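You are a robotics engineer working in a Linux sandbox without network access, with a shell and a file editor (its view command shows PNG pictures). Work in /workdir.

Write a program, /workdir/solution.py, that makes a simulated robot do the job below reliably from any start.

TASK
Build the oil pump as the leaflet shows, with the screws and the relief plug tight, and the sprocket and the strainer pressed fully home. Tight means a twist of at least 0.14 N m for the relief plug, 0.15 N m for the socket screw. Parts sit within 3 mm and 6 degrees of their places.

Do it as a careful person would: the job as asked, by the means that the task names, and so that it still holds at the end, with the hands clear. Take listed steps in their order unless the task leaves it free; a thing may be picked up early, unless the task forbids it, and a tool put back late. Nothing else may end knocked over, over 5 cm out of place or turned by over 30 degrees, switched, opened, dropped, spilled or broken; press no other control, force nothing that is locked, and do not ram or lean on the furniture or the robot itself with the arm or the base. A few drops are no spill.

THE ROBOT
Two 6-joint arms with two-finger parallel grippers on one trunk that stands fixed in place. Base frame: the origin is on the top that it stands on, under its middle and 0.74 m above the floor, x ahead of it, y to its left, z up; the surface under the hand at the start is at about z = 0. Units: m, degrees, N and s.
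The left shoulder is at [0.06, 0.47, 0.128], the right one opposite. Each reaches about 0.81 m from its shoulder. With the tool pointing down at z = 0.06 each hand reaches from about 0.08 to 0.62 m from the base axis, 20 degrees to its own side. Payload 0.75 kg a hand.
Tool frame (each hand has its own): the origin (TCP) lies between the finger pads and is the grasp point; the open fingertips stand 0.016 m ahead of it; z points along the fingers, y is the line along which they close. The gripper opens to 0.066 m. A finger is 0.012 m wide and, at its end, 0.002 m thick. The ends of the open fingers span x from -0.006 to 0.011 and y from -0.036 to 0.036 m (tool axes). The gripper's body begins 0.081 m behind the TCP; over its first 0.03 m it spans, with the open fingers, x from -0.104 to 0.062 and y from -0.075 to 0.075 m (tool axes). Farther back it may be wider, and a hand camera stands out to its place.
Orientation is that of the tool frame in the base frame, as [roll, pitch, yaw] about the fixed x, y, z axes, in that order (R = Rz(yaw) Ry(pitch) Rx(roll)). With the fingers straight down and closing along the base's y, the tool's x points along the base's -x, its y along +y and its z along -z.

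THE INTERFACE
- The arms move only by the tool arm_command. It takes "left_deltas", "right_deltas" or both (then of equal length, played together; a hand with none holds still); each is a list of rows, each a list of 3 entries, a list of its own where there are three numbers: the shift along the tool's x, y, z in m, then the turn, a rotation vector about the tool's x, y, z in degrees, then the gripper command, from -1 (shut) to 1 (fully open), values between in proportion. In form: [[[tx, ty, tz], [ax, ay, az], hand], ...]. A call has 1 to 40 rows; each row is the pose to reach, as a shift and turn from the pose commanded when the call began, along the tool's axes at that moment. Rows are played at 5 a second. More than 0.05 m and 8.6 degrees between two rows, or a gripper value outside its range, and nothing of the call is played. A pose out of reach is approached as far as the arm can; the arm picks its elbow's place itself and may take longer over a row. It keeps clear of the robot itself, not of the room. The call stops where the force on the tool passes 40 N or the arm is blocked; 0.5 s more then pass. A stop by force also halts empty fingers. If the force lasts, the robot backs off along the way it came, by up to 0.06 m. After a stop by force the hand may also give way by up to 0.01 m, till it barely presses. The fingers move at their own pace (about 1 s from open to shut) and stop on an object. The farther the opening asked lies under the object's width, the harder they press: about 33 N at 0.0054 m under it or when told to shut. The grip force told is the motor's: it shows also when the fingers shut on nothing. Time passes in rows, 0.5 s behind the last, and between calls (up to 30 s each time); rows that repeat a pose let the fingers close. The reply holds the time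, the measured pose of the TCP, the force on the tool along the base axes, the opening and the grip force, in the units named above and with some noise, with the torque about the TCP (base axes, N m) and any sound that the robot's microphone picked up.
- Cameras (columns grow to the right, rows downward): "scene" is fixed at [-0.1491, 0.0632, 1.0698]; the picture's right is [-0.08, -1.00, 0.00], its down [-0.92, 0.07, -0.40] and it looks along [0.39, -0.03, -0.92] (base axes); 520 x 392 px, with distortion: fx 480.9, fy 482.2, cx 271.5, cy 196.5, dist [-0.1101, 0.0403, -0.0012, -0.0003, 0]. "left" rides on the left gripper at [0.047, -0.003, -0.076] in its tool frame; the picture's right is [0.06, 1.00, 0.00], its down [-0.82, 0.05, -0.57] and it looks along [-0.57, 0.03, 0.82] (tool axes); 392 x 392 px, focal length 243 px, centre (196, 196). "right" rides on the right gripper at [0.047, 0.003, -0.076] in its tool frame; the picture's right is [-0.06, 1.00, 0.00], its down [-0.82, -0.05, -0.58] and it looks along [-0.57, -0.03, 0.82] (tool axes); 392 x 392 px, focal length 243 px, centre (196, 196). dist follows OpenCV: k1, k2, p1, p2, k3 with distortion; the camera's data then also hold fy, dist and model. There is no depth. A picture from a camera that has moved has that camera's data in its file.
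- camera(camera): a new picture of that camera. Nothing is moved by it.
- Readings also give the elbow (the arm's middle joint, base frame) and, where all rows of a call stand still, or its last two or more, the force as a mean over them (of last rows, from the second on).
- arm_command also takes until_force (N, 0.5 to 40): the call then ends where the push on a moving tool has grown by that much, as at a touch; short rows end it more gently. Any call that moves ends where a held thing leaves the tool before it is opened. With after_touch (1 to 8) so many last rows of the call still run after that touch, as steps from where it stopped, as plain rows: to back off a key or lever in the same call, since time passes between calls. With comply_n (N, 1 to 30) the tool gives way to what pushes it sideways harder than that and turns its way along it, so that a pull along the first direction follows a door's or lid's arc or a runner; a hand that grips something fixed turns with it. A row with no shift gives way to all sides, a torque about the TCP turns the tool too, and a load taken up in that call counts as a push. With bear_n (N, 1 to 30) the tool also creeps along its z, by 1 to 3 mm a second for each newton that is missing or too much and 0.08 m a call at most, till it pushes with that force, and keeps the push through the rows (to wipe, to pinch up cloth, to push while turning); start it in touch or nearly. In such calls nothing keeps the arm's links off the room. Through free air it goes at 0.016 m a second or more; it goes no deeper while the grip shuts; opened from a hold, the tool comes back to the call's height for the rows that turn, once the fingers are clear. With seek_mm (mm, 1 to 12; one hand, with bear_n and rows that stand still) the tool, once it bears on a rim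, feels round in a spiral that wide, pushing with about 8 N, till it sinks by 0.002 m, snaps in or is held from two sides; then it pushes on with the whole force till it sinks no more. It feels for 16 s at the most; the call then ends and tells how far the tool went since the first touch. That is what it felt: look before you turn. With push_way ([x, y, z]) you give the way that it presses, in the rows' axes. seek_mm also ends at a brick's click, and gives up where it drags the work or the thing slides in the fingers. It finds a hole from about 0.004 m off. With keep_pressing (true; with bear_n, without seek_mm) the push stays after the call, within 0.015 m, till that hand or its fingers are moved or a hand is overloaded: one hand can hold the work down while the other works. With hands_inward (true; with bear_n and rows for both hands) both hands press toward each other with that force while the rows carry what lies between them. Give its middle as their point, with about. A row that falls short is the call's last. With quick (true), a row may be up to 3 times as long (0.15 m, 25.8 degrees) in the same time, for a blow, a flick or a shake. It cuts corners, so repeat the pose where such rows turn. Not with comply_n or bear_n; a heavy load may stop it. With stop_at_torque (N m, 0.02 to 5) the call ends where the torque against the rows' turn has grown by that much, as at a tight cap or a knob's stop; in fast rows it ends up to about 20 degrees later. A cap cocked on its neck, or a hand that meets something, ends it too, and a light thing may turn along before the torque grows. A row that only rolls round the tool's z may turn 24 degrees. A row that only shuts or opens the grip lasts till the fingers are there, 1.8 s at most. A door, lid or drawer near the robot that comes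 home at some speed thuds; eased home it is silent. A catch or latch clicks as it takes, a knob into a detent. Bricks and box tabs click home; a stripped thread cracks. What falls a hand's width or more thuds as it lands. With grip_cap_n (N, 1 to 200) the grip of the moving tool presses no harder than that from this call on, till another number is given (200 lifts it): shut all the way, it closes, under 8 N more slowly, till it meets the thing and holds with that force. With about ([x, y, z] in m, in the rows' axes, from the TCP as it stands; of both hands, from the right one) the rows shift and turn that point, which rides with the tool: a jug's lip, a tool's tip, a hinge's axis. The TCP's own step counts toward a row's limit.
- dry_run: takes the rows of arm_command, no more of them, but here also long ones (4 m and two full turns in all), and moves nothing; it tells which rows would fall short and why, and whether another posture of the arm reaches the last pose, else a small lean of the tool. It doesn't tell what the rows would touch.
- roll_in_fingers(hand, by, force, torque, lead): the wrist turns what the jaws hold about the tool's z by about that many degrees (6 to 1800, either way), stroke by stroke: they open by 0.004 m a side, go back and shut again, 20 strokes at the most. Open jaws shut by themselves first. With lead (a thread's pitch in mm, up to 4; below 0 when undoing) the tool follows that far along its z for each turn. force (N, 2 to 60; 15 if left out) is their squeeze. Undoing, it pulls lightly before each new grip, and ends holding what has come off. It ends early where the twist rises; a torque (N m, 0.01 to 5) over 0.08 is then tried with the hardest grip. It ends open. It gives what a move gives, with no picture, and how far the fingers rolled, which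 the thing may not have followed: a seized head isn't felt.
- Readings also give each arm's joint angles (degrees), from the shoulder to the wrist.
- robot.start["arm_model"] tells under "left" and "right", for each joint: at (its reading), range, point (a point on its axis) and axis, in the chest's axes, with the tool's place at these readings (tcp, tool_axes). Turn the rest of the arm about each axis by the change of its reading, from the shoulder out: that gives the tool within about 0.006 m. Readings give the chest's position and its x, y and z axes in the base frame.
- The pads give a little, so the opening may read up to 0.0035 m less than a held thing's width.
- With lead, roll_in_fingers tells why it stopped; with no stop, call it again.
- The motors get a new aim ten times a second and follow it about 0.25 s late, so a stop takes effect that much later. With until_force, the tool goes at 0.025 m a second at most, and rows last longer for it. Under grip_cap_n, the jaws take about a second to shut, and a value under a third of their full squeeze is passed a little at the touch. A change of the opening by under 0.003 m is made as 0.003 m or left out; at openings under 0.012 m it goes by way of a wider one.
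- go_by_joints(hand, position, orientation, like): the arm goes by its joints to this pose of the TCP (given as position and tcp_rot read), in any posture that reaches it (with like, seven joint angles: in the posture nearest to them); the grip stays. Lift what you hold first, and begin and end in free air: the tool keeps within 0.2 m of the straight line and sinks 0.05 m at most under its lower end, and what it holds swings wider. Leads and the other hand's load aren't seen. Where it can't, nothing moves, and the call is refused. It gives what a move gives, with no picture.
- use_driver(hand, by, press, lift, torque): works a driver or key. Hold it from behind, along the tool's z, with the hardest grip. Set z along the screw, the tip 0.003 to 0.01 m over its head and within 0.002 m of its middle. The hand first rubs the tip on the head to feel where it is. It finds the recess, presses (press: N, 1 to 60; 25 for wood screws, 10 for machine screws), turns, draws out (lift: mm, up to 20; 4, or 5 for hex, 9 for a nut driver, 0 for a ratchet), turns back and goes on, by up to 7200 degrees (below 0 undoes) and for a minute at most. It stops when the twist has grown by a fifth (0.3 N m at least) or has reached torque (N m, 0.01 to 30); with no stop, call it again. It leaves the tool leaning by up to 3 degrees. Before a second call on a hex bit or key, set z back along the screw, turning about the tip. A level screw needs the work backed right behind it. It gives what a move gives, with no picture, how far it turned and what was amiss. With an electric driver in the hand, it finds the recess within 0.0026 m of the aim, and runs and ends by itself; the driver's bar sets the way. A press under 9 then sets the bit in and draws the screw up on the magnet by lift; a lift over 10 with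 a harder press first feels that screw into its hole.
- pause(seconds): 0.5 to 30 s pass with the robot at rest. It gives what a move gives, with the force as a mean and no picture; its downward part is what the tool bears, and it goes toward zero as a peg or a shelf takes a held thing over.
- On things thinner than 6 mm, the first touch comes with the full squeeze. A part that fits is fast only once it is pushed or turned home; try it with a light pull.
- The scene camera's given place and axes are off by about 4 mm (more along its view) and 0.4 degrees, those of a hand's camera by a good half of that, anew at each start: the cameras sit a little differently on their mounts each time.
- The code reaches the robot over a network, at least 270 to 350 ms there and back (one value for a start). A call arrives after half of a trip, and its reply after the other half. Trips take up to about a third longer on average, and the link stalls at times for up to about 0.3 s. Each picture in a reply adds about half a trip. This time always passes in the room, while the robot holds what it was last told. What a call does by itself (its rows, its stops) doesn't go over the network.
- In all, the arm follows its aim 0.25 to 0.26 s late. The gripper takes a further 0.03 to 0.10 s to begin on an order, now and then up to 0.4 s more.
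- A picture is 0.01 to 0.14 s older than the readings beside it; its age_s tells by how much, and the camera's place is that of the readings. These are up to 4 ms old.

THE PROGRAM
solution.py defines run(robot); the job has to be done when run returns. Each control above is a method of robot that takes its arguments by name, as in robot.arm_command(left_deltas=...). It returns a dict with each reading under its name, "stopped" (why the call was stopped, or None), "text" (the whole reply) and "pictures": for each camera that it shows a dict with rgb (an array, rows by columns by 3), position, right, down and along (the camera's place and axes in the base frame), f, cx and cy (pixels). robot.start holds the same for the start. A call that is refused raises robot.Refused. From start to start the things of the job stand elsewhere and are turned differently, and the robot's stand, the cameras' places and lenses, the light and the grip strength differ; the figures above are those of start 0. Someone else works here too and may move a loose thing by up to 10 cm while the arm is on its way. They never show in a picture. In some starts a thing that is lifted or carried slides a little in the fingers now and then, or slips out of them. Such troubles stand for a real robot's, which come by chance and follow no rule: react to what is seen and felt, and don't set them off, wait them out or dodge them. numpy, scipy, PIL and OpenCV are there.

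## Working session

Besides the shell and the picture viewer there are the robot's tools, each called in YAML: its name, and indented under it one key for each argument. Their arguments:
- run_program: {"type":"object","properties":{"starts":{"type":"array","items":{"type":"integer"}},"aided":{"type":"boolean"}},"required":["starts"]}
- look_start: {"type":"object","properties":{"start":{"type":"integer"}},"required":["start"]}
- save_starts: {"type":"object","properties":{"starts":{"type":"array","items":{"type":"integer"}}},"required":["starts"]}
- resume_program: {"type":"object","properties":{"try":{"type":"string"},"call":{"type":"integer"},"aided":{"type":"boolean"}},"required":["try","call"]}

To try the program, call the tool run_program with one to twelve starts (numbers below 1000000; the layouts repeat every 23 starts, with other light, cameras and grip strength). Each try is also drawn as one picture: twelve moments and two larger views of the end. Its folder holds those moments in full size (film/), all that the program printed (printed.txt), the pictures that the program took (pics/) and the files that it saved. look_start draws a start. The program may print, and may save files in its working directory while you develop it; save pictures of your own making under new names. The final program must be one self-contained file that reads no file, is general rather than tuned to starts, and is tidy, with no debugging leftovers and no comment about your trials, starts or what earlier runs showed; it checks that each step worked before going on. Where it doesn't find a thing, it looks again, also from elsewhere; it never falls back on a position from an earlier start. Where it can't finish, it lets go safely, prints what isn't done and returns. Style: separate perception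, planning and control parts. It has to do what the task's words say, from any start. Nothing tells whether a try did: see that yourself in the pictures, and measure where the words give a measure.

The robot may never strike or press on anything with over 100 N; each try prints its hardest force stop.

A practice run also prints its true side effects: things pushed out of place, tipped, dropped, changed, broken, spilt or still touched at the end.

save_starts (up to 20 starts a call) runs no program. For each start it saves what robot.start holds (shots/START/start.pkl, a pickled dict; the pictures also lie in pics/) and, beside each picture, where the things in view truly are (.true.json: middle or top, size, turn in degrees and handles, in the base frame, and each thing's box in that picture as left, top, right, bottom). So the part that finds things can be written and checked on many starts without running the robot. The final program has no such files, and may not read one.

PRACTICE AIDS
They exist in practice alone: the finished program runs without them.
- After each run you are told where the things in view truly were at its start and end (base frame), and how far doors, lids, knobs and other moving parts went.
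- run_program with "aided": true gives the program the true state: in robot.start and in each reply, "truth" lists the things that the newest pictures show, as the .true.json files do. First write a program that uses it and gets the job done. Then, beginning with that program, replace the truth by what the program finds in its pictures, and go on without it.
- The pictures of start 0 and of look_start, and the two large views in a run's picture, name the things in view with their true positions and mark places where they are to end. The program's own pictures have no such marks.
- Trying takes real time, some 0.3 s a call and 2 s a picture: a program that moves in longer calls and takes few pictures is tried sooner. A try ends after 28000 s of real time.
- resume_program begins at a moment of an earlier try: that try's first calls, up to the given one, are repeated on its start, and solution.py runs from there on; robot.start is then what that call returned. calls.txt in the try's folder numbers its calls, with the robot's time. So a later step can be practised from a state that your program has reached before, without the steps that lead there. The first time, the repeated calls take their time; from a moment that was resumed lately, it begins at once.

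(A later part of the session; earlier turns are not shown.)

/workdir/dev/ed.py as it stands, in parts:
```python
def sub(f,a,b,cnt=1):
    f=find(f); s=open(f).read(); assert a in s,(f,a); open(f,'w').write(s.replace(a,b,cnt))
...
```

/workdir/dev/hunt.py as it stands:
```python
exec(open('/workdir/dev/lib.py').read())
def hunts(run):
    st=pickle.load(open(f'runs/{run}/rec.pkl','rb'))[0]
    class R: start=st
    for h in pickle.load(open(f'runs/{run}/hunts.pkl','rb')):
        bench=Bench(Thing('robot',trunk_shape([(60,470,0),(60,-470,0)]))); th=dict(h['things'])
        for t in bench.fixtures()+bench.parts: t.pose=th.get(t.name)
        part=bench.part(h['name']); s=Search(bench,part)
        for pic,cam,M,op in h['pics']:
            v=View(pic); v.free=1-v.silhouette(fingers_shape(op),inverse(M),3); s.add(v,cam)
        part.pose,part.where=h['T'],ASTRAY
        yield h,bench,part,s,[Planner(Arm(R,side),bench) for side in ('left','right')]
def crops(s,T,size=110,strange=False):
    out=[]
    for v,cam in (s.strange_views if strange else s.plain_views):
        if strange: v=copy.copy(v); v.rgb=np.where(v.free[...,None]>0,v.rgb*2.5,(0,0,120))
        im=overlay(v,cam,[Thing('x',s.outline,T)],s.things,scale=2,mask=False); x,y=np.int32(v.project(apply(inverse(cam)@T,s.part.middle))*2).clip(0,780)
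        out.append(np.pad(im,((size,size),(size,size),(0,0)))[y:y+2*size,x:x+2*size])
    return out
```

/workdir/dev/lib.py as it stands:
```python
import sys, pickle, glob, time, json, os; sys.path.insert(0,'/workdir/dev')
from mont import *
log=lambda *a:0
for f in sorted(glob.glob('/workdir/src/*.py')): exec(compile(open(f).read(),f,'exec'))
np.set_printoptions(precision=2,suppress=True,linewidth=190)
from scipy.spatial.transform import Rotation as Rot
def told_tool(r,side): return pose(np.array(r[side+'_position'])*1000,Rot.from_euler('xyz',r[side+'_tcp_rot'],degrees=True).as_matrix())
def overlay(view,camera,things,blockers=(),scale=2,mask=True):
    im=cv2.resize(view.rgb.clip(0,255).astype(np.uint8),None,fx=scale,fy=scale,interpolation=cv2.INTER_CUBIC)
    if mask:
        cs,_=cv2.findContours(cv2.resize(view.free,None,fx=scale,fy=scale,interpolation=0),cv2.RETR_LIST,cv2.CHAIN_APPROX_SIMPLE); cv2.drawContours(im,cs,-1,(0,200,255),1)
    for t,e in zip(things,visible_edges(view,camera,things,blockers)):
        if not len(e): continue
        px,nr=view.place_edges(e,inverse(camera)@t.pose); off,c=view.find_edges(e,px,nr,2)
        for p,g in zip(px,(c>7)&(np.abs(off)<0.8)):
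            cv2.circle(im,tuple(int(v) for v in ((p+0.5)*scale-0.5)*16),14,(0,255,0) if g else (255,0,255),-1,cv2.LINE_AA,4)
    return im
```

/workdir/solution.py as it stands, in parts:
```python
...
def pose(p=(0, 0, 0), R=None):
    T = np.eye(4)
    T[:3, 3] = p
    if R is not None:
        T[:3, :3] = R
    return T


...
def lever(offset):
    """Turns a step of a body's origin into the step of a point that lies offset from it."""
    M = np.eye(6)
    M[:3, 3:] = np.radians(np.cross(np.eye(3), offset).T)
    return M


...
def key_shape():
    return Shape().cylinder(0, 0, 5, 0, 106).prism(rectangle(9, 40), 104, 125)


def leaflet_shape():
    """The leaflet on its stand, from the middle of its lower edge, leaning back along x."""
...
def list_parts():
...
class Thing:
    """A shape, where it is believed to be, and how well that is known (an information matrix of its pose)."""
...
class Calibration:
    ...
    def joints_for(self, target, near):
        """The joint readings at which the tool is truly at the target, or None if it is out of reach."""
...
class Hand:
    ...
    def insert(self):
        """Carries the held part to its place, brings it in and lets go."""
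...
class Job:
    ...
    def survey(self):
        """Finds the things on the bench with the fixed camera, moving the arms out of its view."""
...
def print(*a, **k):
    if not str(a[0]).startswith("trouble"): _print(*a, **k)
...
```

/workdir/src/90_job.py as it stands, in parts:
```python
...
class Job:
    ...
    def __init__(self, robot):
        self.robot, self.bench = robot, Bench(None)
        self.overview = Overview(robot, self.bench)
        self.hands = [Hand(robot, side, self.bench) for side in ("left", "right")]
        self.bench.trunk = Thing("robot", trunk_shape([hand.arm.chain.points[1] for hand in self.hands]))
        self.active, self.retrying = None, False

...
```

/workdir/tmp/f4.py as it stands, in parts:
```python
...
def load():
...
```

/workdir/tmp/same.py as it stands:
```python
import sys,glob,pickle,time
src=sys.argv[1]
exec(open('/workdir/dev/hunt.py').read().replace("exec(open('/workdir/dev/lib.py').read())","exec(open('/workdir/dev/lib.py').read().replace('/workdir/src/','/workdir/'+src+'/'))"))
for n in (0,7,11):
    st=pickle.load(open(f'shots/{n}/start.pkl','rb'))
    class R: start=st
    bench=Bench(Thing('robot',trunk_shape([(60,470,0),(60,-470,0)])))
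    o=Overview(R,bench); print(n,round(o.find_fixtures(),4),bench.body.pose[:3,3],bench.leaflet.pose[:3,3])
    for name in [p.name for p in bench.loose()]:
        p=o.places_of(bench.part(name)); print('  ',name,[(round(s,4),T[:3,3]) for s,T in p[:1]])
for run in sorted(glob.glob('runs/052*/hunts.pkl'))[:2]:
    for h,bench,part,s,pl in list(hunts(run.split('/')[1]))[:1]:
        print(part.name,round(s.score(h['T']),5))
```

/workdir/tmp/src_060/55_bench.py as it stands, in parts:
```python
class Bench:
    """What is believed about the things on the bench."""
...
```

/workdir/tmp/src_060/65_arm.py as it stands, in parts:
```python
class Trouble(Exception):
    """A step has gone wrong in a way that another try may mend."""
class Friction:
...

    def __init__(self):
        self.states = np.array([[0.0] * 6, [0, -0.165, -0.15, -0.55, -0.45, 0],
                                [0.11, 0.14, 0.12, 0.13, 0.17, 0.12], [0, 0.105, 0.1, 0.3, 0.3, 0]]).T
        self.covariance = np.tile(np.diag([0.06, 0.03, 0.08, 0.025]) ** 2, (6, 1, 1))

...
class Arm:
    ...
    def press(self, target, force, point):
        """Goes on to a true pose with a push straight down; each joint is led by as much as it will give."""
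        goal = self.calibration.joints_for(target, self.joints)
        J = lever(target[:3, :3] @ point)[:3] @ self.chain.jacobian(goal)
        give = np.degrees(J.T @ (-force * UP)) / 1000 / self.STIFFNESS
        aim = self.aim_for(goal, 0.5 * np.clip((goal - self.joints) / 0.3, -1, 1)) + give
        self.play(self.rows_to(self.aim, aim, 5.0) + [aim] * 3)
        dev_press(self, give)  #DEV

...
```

```bash
cd /workdir && cat src/00_head.py src/10_geom.py src/55_bench.py src/57_overview.py src/60_chain.py src/62_calibration.py
```

```text
"""Builds the gear oil pump of the leaflet with two soft-jointed arms.

Parts of the program, in order: geometry helpers, shapes of the things, perception, planning,
control, and the assembly steps. Lengths are in mm and angles in degrees, except at the robot's interface.
The hands' cameras tell where the hands truly are; the plug and the screws are turned with the fingers.
"""
import contextlib
import copy
import itertools
from dataclasses import dataclass, replace

import cv2
import numpy as np
from scipy.ndimage import map_coordinates
from scipy.spatial import ConvexHull

# ---------------------------------------------------------------------------------------------------------
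# Geometry helpers
# ---------------------------------------------------------------------------------------------------------

UP = np.array([0.0, 0.0, 1.0])


def rotation(vector):
    """Rotation matrix of a rotation vector in degrees."""
    return cv2.Rodrigues(np.radians(np.asarray(vector, float)))[0]


def rotation_vector(R):
    axis = np.array([R[2, 1] - R[1, 2], R[0, 2] - R[2, 0], R[1, 0] - R[0, 1]]) / 2
    sine, cosine = np.linalg.norm(axis), (np.trace(R) - 1) / 2
    if sine < 1e-7:
        return np.degrees(axis if cosine > 0 else cv2.Rodrigues(R)[0].ravel())
    return axis / sine * np.degrees(np.arctan2(sine, cosine))


def from_angles(roll, pitch, yaw):
    return rotation((0, 0, yaw)) @ rotation((0, pitch, 0)) @ rotation((roll, 0, 0))


def to_angles(R):
    return np.degrees([np.arctan2(R[2, 1], R[2, 2]), -np.arcsin(R[2, 0]), np.arctan2(R[1, 0], R[0, 0])])


def nearest_rotation(M):
    u, _, vt = np.linalg.svd(M)
    return u @ vt


def pose(p=(0, 0, 0), R=None):
    T = np.eye(4)
    T[:3, 3] = p
    if R is not None:
        T[:3, :3] = R
    return T


def flat_pose(x, y, z=0.0, yaw=0.0):
    return pose((x, y, z), rotation((0, 0, yaw)))


def inverse(T):
    return pose(-T[:3, :3].T @ T[:3, 3], T[:3, :3].T)


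def apply(T, points):
    return np.asarray(points, float) @ T[:3, :3].T + T[:3, 3]


def shifted(T, shift):
    return pose(T[:3, 3] + shift, T[:3, :3])


def nudged(T, step):
    """The pose shifted by step[:3] and turned about its own origin by step[3:], both in the outer frame."""
    return pose(T[:3, 3] + step[:3], rotation(step[3:]) @ T[:3, :3])


def difference(A, B):
    """The step that takes B to A."""
    return np.r_[A[:3, 3] - B[:3, 3], rotation_vector(A[:3, :3] @ B[:3, :3].T)]


def lever(offset):
    """Turns a step of a body's origin into the step of a point that lies offset from it."""
    M = np.eye(6)
    M[:3, 3:] = np.radians(np.cross(np.eye(3), offset).T)
    return M


def between(A, B, count):
    """So many poses in even steps from A to B, without A."""
    return [nudged(A, difference(B, A) * (k + 1) / count) for k in range(count)]


def pointing_down(yaw, pitch=0.0):
    """The tool's axes with the fingers down, leaning forward by pitch; its camera is on the side away from yaw."""
    return rotation((0, 0, yaw)) @ rotation((0, -pitch, 0)) @ np.diag([-1.0, 1.0, -1.0])


def yaw_of(T):
    return np.degrees(np.arctan2(T[1, 0] - T[0, 1], T[0, 0] + T[1, 1]))


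def tilt_of(T):
    return np.degrees(np.arccos(np.clip(T[2, 2], -1, 1)))


def wrapped(angle, period=360.0):
    return (angle + period / 2) % period - period / 2


def nearest_look_alike(T, before, symmetry):
    """Of the level poses that look the same, the one that is turned most like the one before."""
    if before is None:
        return T
    turn = wrapped(yaw_of(T) - yaw_of(before), symmetry) if symmetry else 0.0
    return flat_pose(*T[:3, 3], yaw_of(before) + turn)


def heading(angle):
    return np.array([np.cos(np.radians(angle)), np.sin(np.radians(angle)), 0.0])


def unit(v):
    return v / np.maximum(np.linalg.norm(v, axis=-1, keepdims=True), 1e-9)


def arc(x, y, r, start=0.0, end=360.0, count=None):
    """Points on a circle's arc, counterclockwise."""
    count = count or max(3, int(abs(end - start) / 360 * max(24, 3 * r)) + 1)
    a = np.radians(np.linspace(start, end, count))
    return np.c_[x + r * np.cos(a), y + r * np.sin(a)]


def rectangle(hx, hy, r=0.0, x=0.0, y=0.0):
    """A closed counterclockwise outline with corners of radius r."""
    corners = [arc(x + sx * (hx - r), y + sy * (hy - r), r, a, a + 90, 7 if r else 1)
               for sx, sy, a in ((1, 1, 0), (-1, 1, 90), (-1, -1, 180), (1, -1, 270))]
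    return np.vstack(corners + [corners[0][:1]])


def box_surface(low, high, spacing):
    steps = [np.linspace(a, b, int(np.ceil((b - a) / spacing)) + 1) for a, b in zip(low, high)]
    grid = np.stack(np.meshgrid(*steps), -1).reshape(-1, 3)
    return grid[((grid == low) | (grid == high)).any(1)]


def toothed(count, flank):
    """The closed outline of a wheel with a tooth on its x axis; a flank is (radius, half width) from root to tip."""
    flank = np.asarray(flank, float)
    tooth = np.vstack([flank * (1, -1), flank[::-1]])
    return np.vstack([tooth @ rotation((0, 0, 360 * k / count))[:2, :2].T for k in range(count)] + [tooth[:1]])


class Bench:
    """What is believed about the things on the bench."""

    def __init__(self, trunk):
        self.body = Thing("body", body_shape())
        self.trays = {"left": Thing("left tray", tray_shape(55)), "right": Thing("right tray", tray_shape(56))}
        self.key, self.leaflet, self.trunk = Thing("hex key", key_shape()), Thing("leaflet", leaflet_shape()), trunk
        self.parts = list_parts()

    def part(self, name):
        return next(p for p in self.parts if p.name == name)

    def seat_parts(self):
        """Puts the parts that come in the trays into their seats."""
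        self.key.pose = self.trays["right"].pose @ flat_pose(52, -38)
        for part in self.parts:
            if part.where == SEATED:
                part.pose = self.seat_of(part)

    def seat_of(self, part):
        return self.trays[part.seat[0]].pose @ flat_pose(*part.seat[1:])

    def standing(self):
        return [p for p in self.parts if p.pose is not None and p.where != HELD]

    def landmarks(self):
        """The things whose places are known well."""
        sides = [side for side, tray in self.trays.items() if tray.information is None]
        parts = [p for p in self.parts if p.where == PLACED or (p.where == SEATED and p.seat[0] in sides)]
        return [self.body] + [self.trays[side] for side in sides] + parts

    def loose(self):
        return [p for p in self.parts if p.where == LOOSE]

    def fixtures(self):
        return [self.body, *self.trays.values(), self.key, self.leaflet, self.trunk]

    def obstacles(self):
        return self.fixtures() + self.standing()

    def place_of(self, part, height, turn=0.0):
        return self.body.pose @ flat_pose(*part.place, height, turn)

    def turn_of(self, T):
        return yaw_of(inverse(self.body.pose) @ T)

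    def fitting_turn(self, part):
        """A turn against the body in which the part fits: the idler gear has to mesh with the drive gear."""
        if part.name == "idler gear":
            return 20 - self.turn_of(self.part("drive gear").pose)
        return 0.0


class Overview:
    """The fixed camera. Its pictures are laid over each other, so that the dark arms drop out as they move."""

    WORKSPACE = np.array([(-100, -550), (600, 680)])

    def __init__(self, robot, bench):
        self.robot, self.bench = robot, bench
        self.picture = robot.start["pictures"]["scene"]

    def shoot(self, afresh=False):
        picture = self.robot.camera(camera="scene")["pictures"]["scene"]
        old, new = (np.asarray(p["rgb"], np.float32) for p in (self.picture, picture))
        hidden = (old.max(axis=2) > new.max(axis=2) + 12) & (not afresh)
        self.picture = {**picture, "rgb": np.where(hidden[..., None], old, new)}

    def find_fixtures(self):
        """Places the body, the trays and the leaflet; gives the share of the edges found of the one that shows worst."""
        view, bench, found, shares = View(self.picture), self.bench, [], []

        def find(thing, area):
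            share, thing.pose = (spot(view, view.told_pose, thing.shape, area, 90, found) or [(0.0, thing.pose)])[0]
            found.append(thing)
            shares.append(share)

        find(bench.body, ((50, -250), (480, 350)))
        middle = bench.body.pose[:2, 3]
        for side, area in (("left", ((-200, 120), (200, 400))), ("right", ((-200, -400), (200, -120)))):
            find(bench.trays[side], middle + area)
            bench.trays[side].information = information_of([2.5, 2.5, 0.05, 0.02, 0.02, 0.8])
        find(bench.leaflet, middle + ((50, -350), (350, 350)))
        log("fixtures", np.array(shares))  #DEV
        bench.seat_parts()
        return min(shares)

    def places_of(self, part):
        """Where a part may be lying: (share of its edges found, pose), best first."""
        view, bench = View(self.picture), self.bench
        blockers = [bench.body, *bench.trays.values(), bench.leaflet]
        return spot(view, view.told_pose, part.shape, self.WORKSPACE, part.symmetry, blockers)

    def darkness(self, point):
        """How dark the picture is round a point of the bench, as where the robot hides it."""
        view = View(self.picture)
        around = point + np.stack(np.meshgrid(*[np.linspace(-80, 80, 9)] * 2, [0]), -1).reshape(-1, 3)
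        pixels = view.project(apply(inverse(view.told_pose), around))
        return np.mean((view.colours(pixels).max(1) < 0.6 * np.median(view.rgb)) | ~view.is_free(pixels))


# ---------------------------------------------------------------------------------------------------------
# Control: the arm's kinematics, and what the cameras teach about its errors
# ---------------------------------------------------------------------------------------------------------

class Chain:
    """The six joints of one arm, from the model that the robot tells."""

    JOINTS = [0, 1, 3, 4, 5, 6]

    def __init__(self, model, chest):
        self.at = np.array(model["at"], float)[self.JOINTS]
        self.limits = np.array(model["range"], float)[self.JOINTS]
        self.points = apply(chest, np.array(model["point"])[self.JOINTS] * 1000)
        self.axes = unit(np.array(model["axis"], float)[self.JOINTS]) @ chest[:3, :3].T
        self.tool = chest @ pose(np.array(model["tcp"]) * 1000, nearest_rotation(np.array(model["tool_axes"]).T))
        self.clockwise = np.eye(6)[5] * np.sign(self.axes[5] @ self.tool[:3, 2])

    def place(self, joints):
        """The tool's pose, and a point and the axis of each joint."""
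        T, points, axes = np.eye(4), [], []
        for point, axis, turn in zip(self.points, self.axes, joints - self.at):
            points.append(apply(T, point))
            axes.append(T[:3, :3] @ axis)
            R = rotation(axis * turn)
            T = T @ pose(point - R @ point, R)
        return T @ self.tool, np.array(points), np.array(axes)

    def forearm(self, joints):
        pivots = self.place(joints)[1]
        return np.linspace(pivots[2], pivots[4], 5)

    def jacobian(self, joints):
        tool, points, axes = self.place(joints)
        return np.vstack([np.radians(np.cross(axes, tool[:3, 3] - points)).T, axes.T])

    def solve(self, target, joints):
        """Joint angles near the given ones for a tool pose, or None if it is out of reach."""
        for _ in range(40):
            miss = difference(target, self.place(joints)[0])
            if np.abs(miss).max() < 0.002:
                return joints
            J = self.jacobian(joints)
            step = np.linalg.solve(J.T @ J + 1e-4 * np.eye(6), J.T @ miss)
            joints = joints + step * min(1.0, 20 / np.abs(step).max())
        return None

    def reach(self, target, ease=1.0):
        """Joint angles with the elbow up for a tool pose, or None if it isn't reached with that much ease."""
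        wrist = apply(target @ inverse(self.tool), self.points[4]) - self.points[1]
        span = np.linalg.norm(self.points[2] - self.points[1]) + np.linalg.norm(self.points[4] - self.points[2])
        if np.linalg.norm(wrist) > (0.99 - 0.025 * ease) * span:
            return None
        bearing = np.degrees(np.arctan2(wrist[1], wrist[0]))
        joints = np.array([bearing * np.sign(self.axes[0, 2]), 0.0, 90.0, 0.0, 90.0, 0.0])
        seed = self.place(joints)[0]
        joints += self.clockwise * yaw_of(inverse(seed) @ target)
        joints = self.solve(target, joints)
        if joints is None:
            return None
        joints[5] = wrapped(joints[5])
        wrist_is_easy = abs(joints[3]) < 95 - 10 * ease and joints[4] > 12 + 8 * ease
        return joints if wrist_is_easy and self.allows(joints, 1 + 6 * ease) else None

    def allows(self, joints, margin=3):
        return ((joints > self.limits[:, 0] + margin) & (joints < self.limits[:, 1] - margin)).all()

    def gravity_loads(self, joints):
        """The turning effect of the arm's own weight on each joint, in rough N m."""
        tool, points, axes = self.place(joints)
        masses = ((1, (points[1] + points[2]) / 2, 0.8), (2, points[3], 0.7), (4, apply(tool, (-10, 0, -105)), 0.7))
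        loads = np.zeros(6)
        for last, centre, mass in masses:
            loads[:last + 1] -= 0.0098 * mass * (np.cross(centre - points, UP) * axes).sum(1)[:last + 1]
        return loads


class Calibration:
    """A Kalman filter on how the tool's true pose differs from the one that the motors tell.

    Its states are joint offsets, gear errors, sag under the arm's weight, the places of the arm's foot and of
    the tool, link lengths, and last a local rest that fades as the hand moves away from its latest fix.
    """

    SPREAD = np.r_[[1.2] * 3, [3.0] * 3, [0.3] * 6, [0.12] * 2, 9, 9, 3, 0.5, 0.5, 1.2, [0.7] * 3, [0.15] * 3, [1.3] * 3]
    LOCAL = np.array([0.6, 0.6, 0.6, 0.15, 0.15, 0.15])
    PICTURE = np.array([0.1, 0.1, 0.1, 0.04, 0.04, 0.04])

    def __init__(self, chain):
        self.chain = chain
        self.states = np.zeros(len(self.SPREAD) + 6)
        self.covariance = np.diag(np.r_[self.SPREAD, self.LOCAL] ** 2)
        self.last_fix = np.eye(4)

    def linearised(self, joints):
        """The tool's pose with the joint offsets alone, each state's effect on it, and the local rest's share."""
        joints = joints + self.states[:6]
        tool, points, axes = self.chain.place(joints)
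        J = self.chain.jacobian(joints)
        links = np.c_[[unit(points[2] - points[1]), unit(points[4] - points[2]), axes[1]], np.zeros((3, 3))].T
        effects = np.c_[J, J * np.radians(joints), (J * self.chain.gravity_loads(joints))[:, 1:3],
                        lever(tool[:3, 3] - points[0]), np.kron(np.eye(2), tool[:3, :3]), links, np.eye(6)]
        away = difference(tool, self.last_fix) / np.repeat([120.0, 60.0], 3)
        return tool, effects, np.exp(-0.5 * away @ away)

    def faded(self, share):
        keep = np.r_[np.ones(len(self.SPREAD)), [share] * 6]
        fresh = np.r_[np.zeros(len(self.SPREAD)), self.LOCAL ** 2 * (1.01 - share ** 2)]
        return self.states * keep, self.covariance * np.outer(keep, keep) + np.diag(fresh)

    def predict(self, joints):
        """The true pose of the tool at these joint readings, and its covariance."""
        tool, effects, share = self.linearised(joints)
        states, covariance = self.faded(share)
        return nudged(tool, effects[:, 6:] @ states[6:]), effects @ covariance @ effects.T + np.diag(self.PICTURE ** 2)

    def learn(self, joints, seen, seen_covariance):
        """Takes in a pose that a picture has refined from the predicted one."""
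        expected, expected_covariance = self.predict(joints)
        self.last_fix, effects, share = self.linearised(joints)
        states, covariance = self.faded(share)
        gain = covariance @ effects.T @ np.linalg.inv(expected_covariance)
        self.states = states + gain @ difference(seen, expected)
        self.covariance = covariance - gain @ (expected_covariance - seen_covariance) @ gain.T

    def expect_change(self):
        """Loosens the local rest, as after a change of load."""
        self.covariance[-6:, -6:] += np.diag(self.LOCAL ** 2)

    def joints_for(self, target, near):
        """The joint readings at which the tool is truly at the target, or None if it is out of reach."""
        joints = self.chain.solve(target, near)
        for _ in range(3):
            if joints is None:
                return None
            miss = difference(target, self.predict(joints)[0])
            joints = self.chain.solve(nudged(self.chain.place(joints)[0], miss), joints)
        return joints
```

```bash
cd /workdir && cat src/40_view.py src/45_fit.py
```

```text
# ---------------------------------------------------------------------------------------------------------
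# Perception: pictures and edge fitting
# ---------------------------------------------------------------------------------------------------------

class View:
    """One picture with its lens, split into the colour channels that the edge search uses."""

    MIX = np.array([[0.33, 0.45, 0.22], [-0.8, 0.0, 0.8], [1.0, -1.0, 0.0], [-1.0, 1.0, 0.0]])

    def __init__(self, picture):
        self.rgb = np.asarray(picture["rgb"], np.float32)
        self.rgb = self.rgb * np.clip(120 / (np.median(self.rgb) + 1), 1.0, 1.6)
        self.focal = np.array([picture["f"], picture.get("fy", picture["f"])], float)
        self.centre = np.array([picture["cx"], picture["cy"]], float) - 0.5
        self.free = np.ones(self.rgb.shape[:2], np.uint8)
        if np.any(picture.get("dist", 0)):
            self.straighten(np.asarray(picture["dist"], float))
        axes = np.array([picture["right"], picture["down"], picture["along"]]).T
        self.told_pose = pose(np.asarray(picture["position"]) * 1000, nearest_rotation(axes))
        self.smooth = cv2.GaussianBlur(self.rgb, (0, 0), 0.6)
        self.height, self.width = self.free.shape

    def straighten(self, distortion, border=20):
        """Takes the lens's distortion out of the picture."""
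        before, after = (np.r_[np.c_[np.diag(self.focal), self.centre + shift], [(0, 0, 1)]] for shift in (0, border))
        size = tuple(int(n) + 2 * border for n in self.free.shape[::-1])
        maps = cv2.initUndistortRectifyMap(before, distortion, None, after, size, cv2.CV_32FC1)
        self.rgb = cv2.remap(self.rgb, *maps, cv2.INTER_CUBIC, borderMode=cv2.BORDER_REPLICATE)
        self.free, self.centre = cv2.remap(self.free, *maps, cv2.INTER_NEAREST), self.centre + border

    def project(self, points):
        """Pixels of points given in the camera's frame."""
        return points[..., :2] / np.maximum(points[..., 2:], 1.0) * self.focal + self.centre

    def silhouette(self, shape, in_camera, margin=0, solids=slice(None)):
        mask = np.zeros_like(self.free)
        for points, _ in shape.solids[solids]:
            pixels = self.project(apply(in_camera, points)).clip(-2000, 2000)
            cv2.fillConvexPoly(mask, cv2.convexHull(np.int32(pixels.round())), 1)
        if margin:
            mask = cv2.dilate(mask, cv2.getStructuringElement(cv2.MORPH_ELLIPSE, (2 * margin + 1,) * 2))
        return mask

    def is_free(self, pixels):
        column, row = np.int32(pixels[..., 0].round()), np.int32(pixels[..., 1].round())
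        inside = (column >= 3) & (column < self.width - 3) & (row >= 3) & (row < self.height - 3)
        return inside & (self.free[row.clip(0, self.height - 1), column.clip(0, self.width - 1)] > 0)

    def colours(self, pixels):
        flat = pixels.reshape(-1, 2)
        values = [map_coordinates(self.smooth[..., c], (flat[:, 1], flat[:, 0]), order=1, mode="nearest")
                  for c in range(3)]
        return np.stack(values, -1).reshape(pixels.shape[:-1] + (3,))

    def place_edges(self, edges, in_camera):
        """Pixels of edge samples and their outward normals in the picture."""
        points = apply(in_camera, edges[:, :3])
        pixels = self.project(points)
        tangent = unit(self.project(points + 0.1 * edges[:, 3:6] @ in_camera[:3, :3].T) - pixels)
        outward = self.project(points + 0.1 * edges[:, 6:9] @ in_camera[:3, :3].T) - pixels
        normals = np.c_[tangent[:, 1], -tangent[:, 0]]
        return pixels, normals * np.sign((normals * outward).sum(1) + 1e-12)[:, None]

    def edge_responses(self, edges, pixels, normals, reach, step=0.5):
        """How much each place along each normal looks like the wanted edge: (offsets, responses)."""
        offsets = np.arange(-reach - 1, reach + 1.01, step)
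        sideways = np.array([-0.8, 0.8])[:, None, None, None] * np.c_[-normals[:, 1], normals[:, 0]][:, None]
        colours = self.colours(pixels[:, None] + offsets[:, None] * normals[:, None] + sideways).mean(0)
        gap = int(round(1 / step))
        drop = colours[:, :-2 * gap] - colours[:, 2 * gap:]
        channel, sign = edges[:, 9].astype(int), edges[:, 10:11]
        response = np.einsum("nkc,nc->nk", drop, self.MIX[np.minimum(channel, GREEN)])
        response = np.where(sign == 0, np.abs(response), response * sign)
        response[channel == ANY] = np.linalg.norm(drop[channel == ANY], axis=2) / 1.5
        return offsets[gap:-gap], response

    def find_edges(self, edges, pixels, normals, reach):
        """The offset along each normal to the likeliest edge, and that edge's contrast."""
        offsets, response = self.edge_responses(edges, pixels, normals, reach)
        mid = response[:, 1:-1]
        peaks = (mid >= response[:, :-2]) & (mid > response[:, 2:])
        merit = np.where(peaks, np.sqrt(np.maximum(mid, 0)), 0) * np.exp(-0.5 * (offsets[1:-1] / reach) ** 2)
        rows, best = np.arange(len(edges)), merit.argmax(1) + 1
        a, b, c = response[rows, best - 1], response[rows, best], response[rows, best + 1]
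        fraction = np.clip(0.5 * (a - c) / np.minimum(a - 2 * b + c, -1e-6), -0.5, 0.5)
        return offsets[best] + fraction * (offsets[1] - offsets[0]), np.where(merit.max(1) > 0, b, 0.0)


class Thing:
    """A shape, where it is believed to be, and how well that is known (an information matrix of its pose)."""

    def __init__(self, name, shape, at=None, spread=None):
        self.name, self.shape = name, shape
        self.pose = np.eye(4) if at is None else at
        self.information = None if spread is None else information_of(spread)


def information_of(spread):
    return np.diag(1.0 / np.asarray(spread, float) ** 2)


def visible_edges(view, camera, things, blockers=()):
    """The edge samples of each thing, in its own frame, that this camera pose can see."""
    eye, found = camera[:3, 3], []
    for thing in things:
        local_eye = apply(inverse(thing.pose), eye)
        edges = thing.shape.edges_from(local_eye)
        points = apply(inverse(camera) @ thing.pose, edges[:, :3])
        shows = ((local_eye - edges[:, :3]) * edges[:, 6:9]).sum(1) * edges[:, 11] <= 0
        found.append(edges[view.is_free(view.project(points)) & (points[:, 2] > 20) & shows])
    probes = np.vstack([apply(t.pose, e[:, :3] + 0.7 * e[:, 6:9] + 0.5 * UP) for t, e in zip(things, found)])
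    seen = np.ones(len(probes), bool)
    for thing in [*things, *blockers]:
        back = inverse(thing.pose)
        seen[seen] = ~thing.shape.hides(apply(back, eye), apply(back, probes[seen]))
    return [e[keep] for e, keep in zip(found, np.split(seen, np.cumsum([len(e) for e in found])[:-1]))]


class Fit:
    """Moves the camera, some things, or both, till their edges lie on those of the picture."""

    EDGE_NOISE = 0.8
    MIN_CONTRAST = 7.0

    def __init__(self, view, camera, things, camera_information=None, moving=(), blockers=()):
        self.view, self.camera, self.blockers = view, camera, blockers
        self.things = [Thing(t.name, t.shape, t.pose) for t in things]
        self.moving = [things.index(t) for t in moving]
        self.priors = [(t.pose, t.information) for t in moving]
        self.priors.append((camera, information_of([1e-4] * 6) if camera_information is None else camera_information))
        self.bloom = 0.0
        self.covariance, self.matched, self.expected = None, {}, {}

    def run(self, reaches, camera=None):
        """Searches within each reach in turn, from the believed camera pose or from the given one."""
        edges, self.camera = None, self.camera if camera is None else camera
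        for turn, reach in enumerate(reaches):
            if edges is None or turn == len(reaches) // 2:
                edges = visible_edges(self.view, self.camera, self.things, self.blockers)
            self.improve(edges, reach)
        return self

    def improve(self, edges, reach):
        size = 6 * len(self.priors) + 1
        rows, offsets, weights = [np.zeros((0, size))], [[]], [[]]
        for index, (thing, own) in enumerate(zip(self.things, edges)):
            self.expected[thing.name], self.matched[thing.name] = len(own), 0
            if not len(own):
                continue
            in_camera = inverse(self.camera) @ thing.pose
            pixels, normals = self.view.place_edges(own, in_camera)
            swell = own[:, 10] * (own[:, 9] == BRIGHT)
            offset, contrast = self.view.find_edges(own, pixels + normals * (self.bloom * swell)[:, None], normals, reach)
            seen = apply(in_camera, own[:, :3])
            pull = np.c_[normals, -(normals * seen[:, :2]).sum(1) / seen[:, 2]] * self.view.focal[0] / seen[:, 2:]
            pull, points = pull @ self.camera[:3, :3].T, apply(thing.pose, own[:, :3])
            J = np.zeros((len(own), size))
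            J[:, -7:-1] = -np.c_[pull, np.radians(np.cross(points - self.camera[:3, 3], pull))]
            J[:, -1] = swell
            if index in self.moving:
                k = 6 * self.moving.index(index)
                J[:, k:k + 6] = np.c_[pull, np.radians(np.cross(points - thing.pose[:3, 3], pull))]
            strong = contrast > self.MIN_CONTRAST
            self.matched[thing.name] = int((strong & (np.abs(offset) < 0.8)).sum())
            rows.append(J)
            offsets.append(offset)
            weights.append(strong * np.minimum(contrast / 30, 1))
        self.solve(np.vstack(rows), np.concatenate(offsets), np.concatenate(weights) / self.EDGE_NOISE ** 2, reach)

    def solve(self, J, offsets, weights, reach):
        poses = [self.things[i].pose for i in self.moving] + [self.camera]
        prior, pull = np.zeros((J.shape[1],) * 2), np.zeros(J.shape[1])
        for k, (now, (before, information)) in enumerate(zip(poses, self.priors)):
            block = slice(6 * k, 6 * k + 6)
            prior[block, block], pull[block] = information, information @ difference(before, now)
        prior[-1, -1] = 1 / 0.15 ** 2
        pull[-1] = -prior[-1, -1] * self.bloom
        step = np.zeros(J.shape[1])
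        for scale in (1.0, 0.5, 0.3, 0.25):
            w = weights / (1 + ((offsets - J @ step) / max(scale * reach, 0.45)) ** 2)
            H = prior + J.T @ (J * w[:, None])
            step = np.linalg.solve(H, pull + J.T @ (w * offsets))
        for k, index in enumerate(self.moving):
            self.things[index].pose = nudged(poses[k], step[6 * k:6 * k + 6])
        self.camera, self.bloom = nudged(self.camera, step[-7:-1]), self.bloom + step[-1]
        self.covariance = np.linalg.inv(H)

    def share(self, *things):
        """Which part of the edges that should show was found, of the given things or of all."""
        names = [t.name for t in things or self.things]
        return sum(self.matched[n] for n in names) / max(sum(self.expected[n] for n in names), 1)

    def count(self):
        return sum(self.matched.values())

    def pose_of(self, thing):
        return next(t.pose for t in self.things if t.name == thing.name)

    def covariance_of(self, thing):
        k = 6 * [self.things[i].name for i in self.moving].index(thing.name)
        return self.covariance[k:k + 6, k:k + 6]


class Evidence:
    """The blurred slopes of a picture, for scoring many placements of edges at once."""

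    def __init__(self, view, blur):
        soft = cv2.GaussianBlur(view.rgb, (0, 0), blur)
        channels = np.concatenate([soft @ view.MIX.T.astype(np.float32), soft.mean(2, keepdims=True)], axis=2)
        slopes = np.stack(np.gradient(channels, axis=(1, 0)), -1) * view.free[..., None, None] * (blur / 12)
        slopes[[0, -1]] = slopes[:, [0, -1]] = 0
        self.view, self.slopes = view, slopes.reshape(-1, 2)

    def score(self, edges, points, tangents, outwards):
        """How well each placement shows; points are placements by samples by 3, all in the camera's frame."""
        view = self.view
        x, y, z = np.moveaxis(points.astype(np.float32), -1, 0)
        x, y = x / np.maximum(z, 1), y / np.maximum(z, 1)
        column = np.int32((x * float(view.focal[0]) + float(view.centre[0] + 0.5)).clip(0, view.width - 1))
        row = np.int32((y * float(view.focal[1]) + float(view.centre[1] + 0.5)).clip(0, view.height - 1))
        slope = self.slopes[(row * view.width + column) * (ANY + 1) + edges[:, 9].astype(np.int32)]
        (tx, ty, tz), (ox, oy, oz) = np.float32(tangents.T), np.float32(outwards.T)
        nx, ny = ty - y * tz, x * tz - tx
        drop = (slope[..., 0] * nx + slope[..., 1] * ny) / np.hypot(nx, ny).clip(1e-6)
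        drop *= -np.sign(nx * (ox - x * oz) + ny * (oy - y * oz))
        drop = np.where(edges[:, 10] == 0, np.abs(drop), drop * np.float32(edges[:, 10]))
        return np.tanh(np.maximum(drop, 0)).mean(-1)


def best_apart(candidates, scores, distance, count):
    """Indices of the best candidates that differ from each other by more than the distance."""
    scores, chosen = scores.astype(float), []
    while len(chosen) < count and np.isfinite(scores).any():
        chosen.append(int(scores.argmax()))
        scores[np.abs(candidates - candidates[chosen[-1]]).max(1) <= distance] = -np.inf
    return chosen


def some_of(rows, count):
    return rows[np.linspace(0, len(rows) - 1, min(count, len(rows))).astype(int)]


def edges_in(frame, edges):
    """Edge samples in another frame."""
    return np.c_[apply(frame, edges[:, :3]), edges[:, 3:6] @ frame[:3, :3].T, edges[:, 6:9] @ frame[:3, :3].T, edges[:, 9:]]


def likely_turns(view, camera, things, span, count):
    """Camera poses, turned by up to span from the given one, from which the things' edges show best."""
    seen = zip(things, visible_edges(view, camera, things))
    edges = some_of(np.vstack([edges_in(inverse(camera) @ t.pose, e) for t, e in seen]), 200)
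    if len(edges) < 30:
        return []
    pan, roll = np.arange(-span, span + 0.1, 0.7), np.arange(-0.7 * span, 0.7 * span + 0.1, 1.4)
    turns = np.array([(a, b, c) for a in pan for b in pan for c in roll])
    matrices = np.array([rotation(t) for t in turns])
    scores = Evidence(view, 2.5).score(edges, edges[:, :3] @ matrices, edges[:, 3:6], edges[:, 6:9])
    return [camera @ pose(R=matrices[i]) for i in best_apart(turns, scores, 1.5, count)]


def resting(shape, tilt, turn):
    """The pose of a shape that rests on a level place at the origin, leaning by tilt toward the heading of turn."""
    R = rotation((0, 0, turn)) @ rotation((0, tilt, 0))
    middle = R[:, 2] * shape.corners()[:, 2].max() / 2
    return pose((-middle[0], -middle[1], -(shape.corners() @ R[2]).min()), R)


def grid_over(area, grain):
    """Points of the bench, from the lowest x and y of an area to its highest."""
    return np.stack(np.meshgrid(*(np.arange(a, b, grain) for a, b in zip(*area)), [0.0]), -1).reshape(-1, 3)


def in_sight(view, camera, places, blockers):
    near_free = cv2.dilate(view.free, np.ones((41, 41)))
    pixels = view.project(apply(inverse(camera), places)).clip(0, (view.width - 1, view.height - 1))
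    seen = near_free[tuple(np.int32(pixels).T[::-1])] > 0
    for thing in blockers:
        back = inverse(thing.pose)
        seen[seen] = ~thing.shape.hides(apply(back, camera[:3, 3]), apply(back, places[seen] + UP))
    return seen


def likely_poses(shots, shape, places, rests, grain, count):
    """Of all the rests at all the places, the poses in which the shape's edges show best in the views together."""
    scores = np.zeros((len(rests), len(places)))
    for view, camera in shots:
        back, distance = inverse(camera), np.linalg.norm(camera[:3, 3] - places.mean(0))
        evidence = Evidence(view, max(0.8, 0.55 * grain * view.focal[0] / distance))
        tiles = np.unique((places - places.min(0)) // (0.5 * min(distance, 600)), axis=0, return_inverse=True)[1].ravel()
        for tile, (k, rest) in itertools.product(range(tiles.max() + 1), enumerate(rests)):
            eye = apply(inverse(shifted(rest, places[tiles == tile].mean(0))), camera[:3, 3])
            edges = shape.edges_from(eye)
            edges = edges[((eye - edges[:, :3]) * edges[:, 6:9]).sum(1) * edges[:, 11] <= 0]
            edges = some_of(edges[~shape.hides(eye, edges[:, :3] + 0.7 * edges[:, 6:9] + 0.5 * UP)], 56)
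            edges = edges_in(pose(R=back[:3, :3]) @ rest, edges)
            points = apply(back, places[tiles == tile])[:, None] + edges[:, :3]
            scores[k, tiles == tile] += evidence.score(edges, points, edges[:, 3:6], edges[:, 6:9])
    best = np.argsort(-scores.ravel())[:5000]
    rest, place = np.divmod(best, len(places))
    chosen = best_apart(np.c_[places[place, :2] / grain, rest], scores.ravel()[best], 2.5, count)
    return [shifted(rests[rest[i]], places[place[i]]) for i in chosen]


def spot(view, camera, shape, area, span, blockers=(), count=5):
    """Where a shape may stand on the bench: (share of its edges found, pose) for the likeliest places, best first.

    The area is its lowest and its highest x and y; the shape is tried in turns over the span, around zero.
    """
    radius = np.linalg.norm(shape.corners()[:, :2], axis=1).max()
    pixel = np.linalg.norm(camera[:3, 3] - (*np.mean(area, axis=0), 0)) / view.focal[0]
    grain = max(1.3 * pixel, 1.5, 0.65 * np.sqrt(radius))
    places, step = grid_over(area, grain), np.degrees(1.8 * grain / radius)
    places = places[in_sight(view, camera, places, blockers)]
    turns = (np.arange(int(span / step) + 1) + 0.5) * span / (int(span / step) + 1) - span / 2
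    rests, found = [flat_pose(0, 0, 0, turn) for turn in turns], []
    for start in likely_poses([(view, camera)], shape, places, rests, grain, count) if len(places) else []:
        thing = Thing("sought", shape, start, (grain, grain, 0.2, 0.1, 0.1, step))
        fit = Fit(view, camera, [thing], None, [thing], blockers).run((max(3, 1.5 * grain / pixel), 3, 2, 2))
        found.append((fit.count() / max(fit.expected["sought"], 0.35 * len(shape.samples)), fit.pose_of(thing)))
    return sorted(found, key=lambda item: -item[0])
```

```bash
cd /workdir && cp -r src tmp/src_062 && cat dev/ed.py && python - <<'E'
import sys; sys.path.insert(0,'dev')
from ed import sub
sub('src/65_arm.py','''        goal = self.calibration.joints_for(target, self.joints)
        J = lever(''','''        goal = self.calibration.joints_for(target, self.joints)
        if goal is None:
            raise Trouble(f"the {self.side} arm can't reach")
        J = lever(''')
sub('src/55_bench.py','''    def __init__(self, trunk):''','''    def __init__(self):''')
sub('src/55_bench.py','''        self.key, self.leaflet, self.trunk = Thing("hex key", key_shape()), Thing("leaflet", leaflet_shape()), trunk
        self.parts = list_parts()
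''','''        self.key, self.leaflet = Thing("hex key", key_shape()), Thing("leaflet", leaflet_shape())
        self.parts, self.trunk = list_parts(), None
''')
sub('src/90_job.py','Bench(None)','Bench()')
E
grep -rn "Bench(" dev/*.py tmp/*.py | grep -v solution_ | head; dev/build.sh; python -m pyflakes solution.py; awk 'length>130' solution.py | wc -l; grep -n -i -E "dev_|DEV|log\(|pickle|open\(|truth|start [0-9]|run [0-9]" solution.py | head
```

```text
def sub(f,a,b,cnt=1):
    f=find(f); s=open(f).read(); assert a in s,(f,a); open(f,'w').write(s.replace(a,b,cnt))
def block(f,a,b,new):
    f=find(f); s=open(f).read(); i=s.index(a); j=s.index(b,i+1) if b else len(s); open(f,'w').write(s[:i]+new+s[j:])
def find(f):
    import glob
    return f if '/' in f else glob.glob(f'/workdir/src/*{f}*.py')[0]
dev/hunt.py:6:        bench=Bench(Thing('robot',trunk_shape([(60,470,0),(60,-470,0)]))); th=dict(h['things'])
tmp/f4.py:6:            shots=[]; bench=Bench(Thing('robot',trunk_shape([(60,470,0),(60,-470,0)]))); th=dict(a['things'])
tmp/same.py:7:    bench=Bench(Thing('robot',trunk_shape([(60,470,0),(60,-470,0)])))
2502 solution.py
0
970:    red, green, blue = np.moveaxis(np.log(view.smooth + 12), 2, 0)
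python3.13: No module named pyflakes
```

```bash
cd /workdir && sed -i "s/bench=Bench(Thing('robot',trunk_shape(\[(60,470,0),(60,-470,0)\])))/bench=Bench(); bench.trunk=Thing('robot',trunk_shape([(60,470,0),(60,-470,0)]))/" dev/hunt.py tmp/f4.py tmp/same.py && cat > dev/lint.py <<'E'
"""Undefined globals, unused locals/functions in solution.py, and a replay of its first calls."""
import ast,builtins,symtable,re,sys,pickle
src=open('/workdir/solution.py').read(); top=symtable.symtable(src,'s','exec')
known={s.get_name() for s in top.get_symbols() if s.is_assigned() or s.is_imported() or s.is_namespace()}|set(dir(builtins))
def walk(t):
    for s in t.get_symbols():
        if s.is_global() and s.is_referenced() and s.get_name() not in known: print('UNDEFINED',t.get_name(),s.get_name())
    for c in t.get_children(): walk(c)
walk(top); tree=ast.parse(src)
for f in ast.walk(tree):
    if isinstance(f,ast.FunctionDef):
        st={n.id for n in ast.walk(f) if isinstance(n,ast.Name) and isinstance(n.ctx,ast.Store)}|{a.arg for a in f.args.args}
        ld={n.id for n in ast.walk(f) if isinstance(n,ast.Name) and isinstance(n.ctx,ast.Load)}
        if st-ld-{'_','self'}: print('unused in',f.name,st-ld-{'_','self'})
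        if len(re.findall(r'\b'+f.name+r'\b',src))<2 and not f.name.startswith('__'): print('unused function',f.name)
stores={n.attr for n in ast.walk(tree) if isinstance(n,ast.Attribute) and isinstance(n.ctx,ast.Store)}
loads={n.attr for n in ast.walk(tree) if isinstance(n,ast.Attribute) and isinstance(n.ctx,ast.Load)}
print('attributes never read',stores-loads)
print('globals used once',[n for n in known-set(dir(builtins)) if len(re.findall(r'\b'+n+r'\b',src))<2])
sys.path.insert(0,'/workdir'); import solution
st,L=pickle.load(open('/workdir/runs/062_start101/rec.pkl','rb'))
class Replay:
    start=st; n=0
    class Refused(Exception): pass
    def __getattr__(s,name):
        def call(**kw):
            rec=L[Replay.n]; Replay.n+=1; assert rec[0]==name,(rec[0],name); return rec[2]
        return call
job=solution.Job(Replay()); job.survey(); print('survey ok after',Replay.n,'calls',job.bench.body.pose[:2,3].round())
E
python dev/lint.py
```

```text
attributes never read set()
globals used once []
survey ok after 5 calls [249.  98.]
```

```bash
cd /workdir && cp solution.py tmp/solution_063.py && rm -rf tmp/src_063 && cp -r src tmp/src_063
```

```text
(no output)
```

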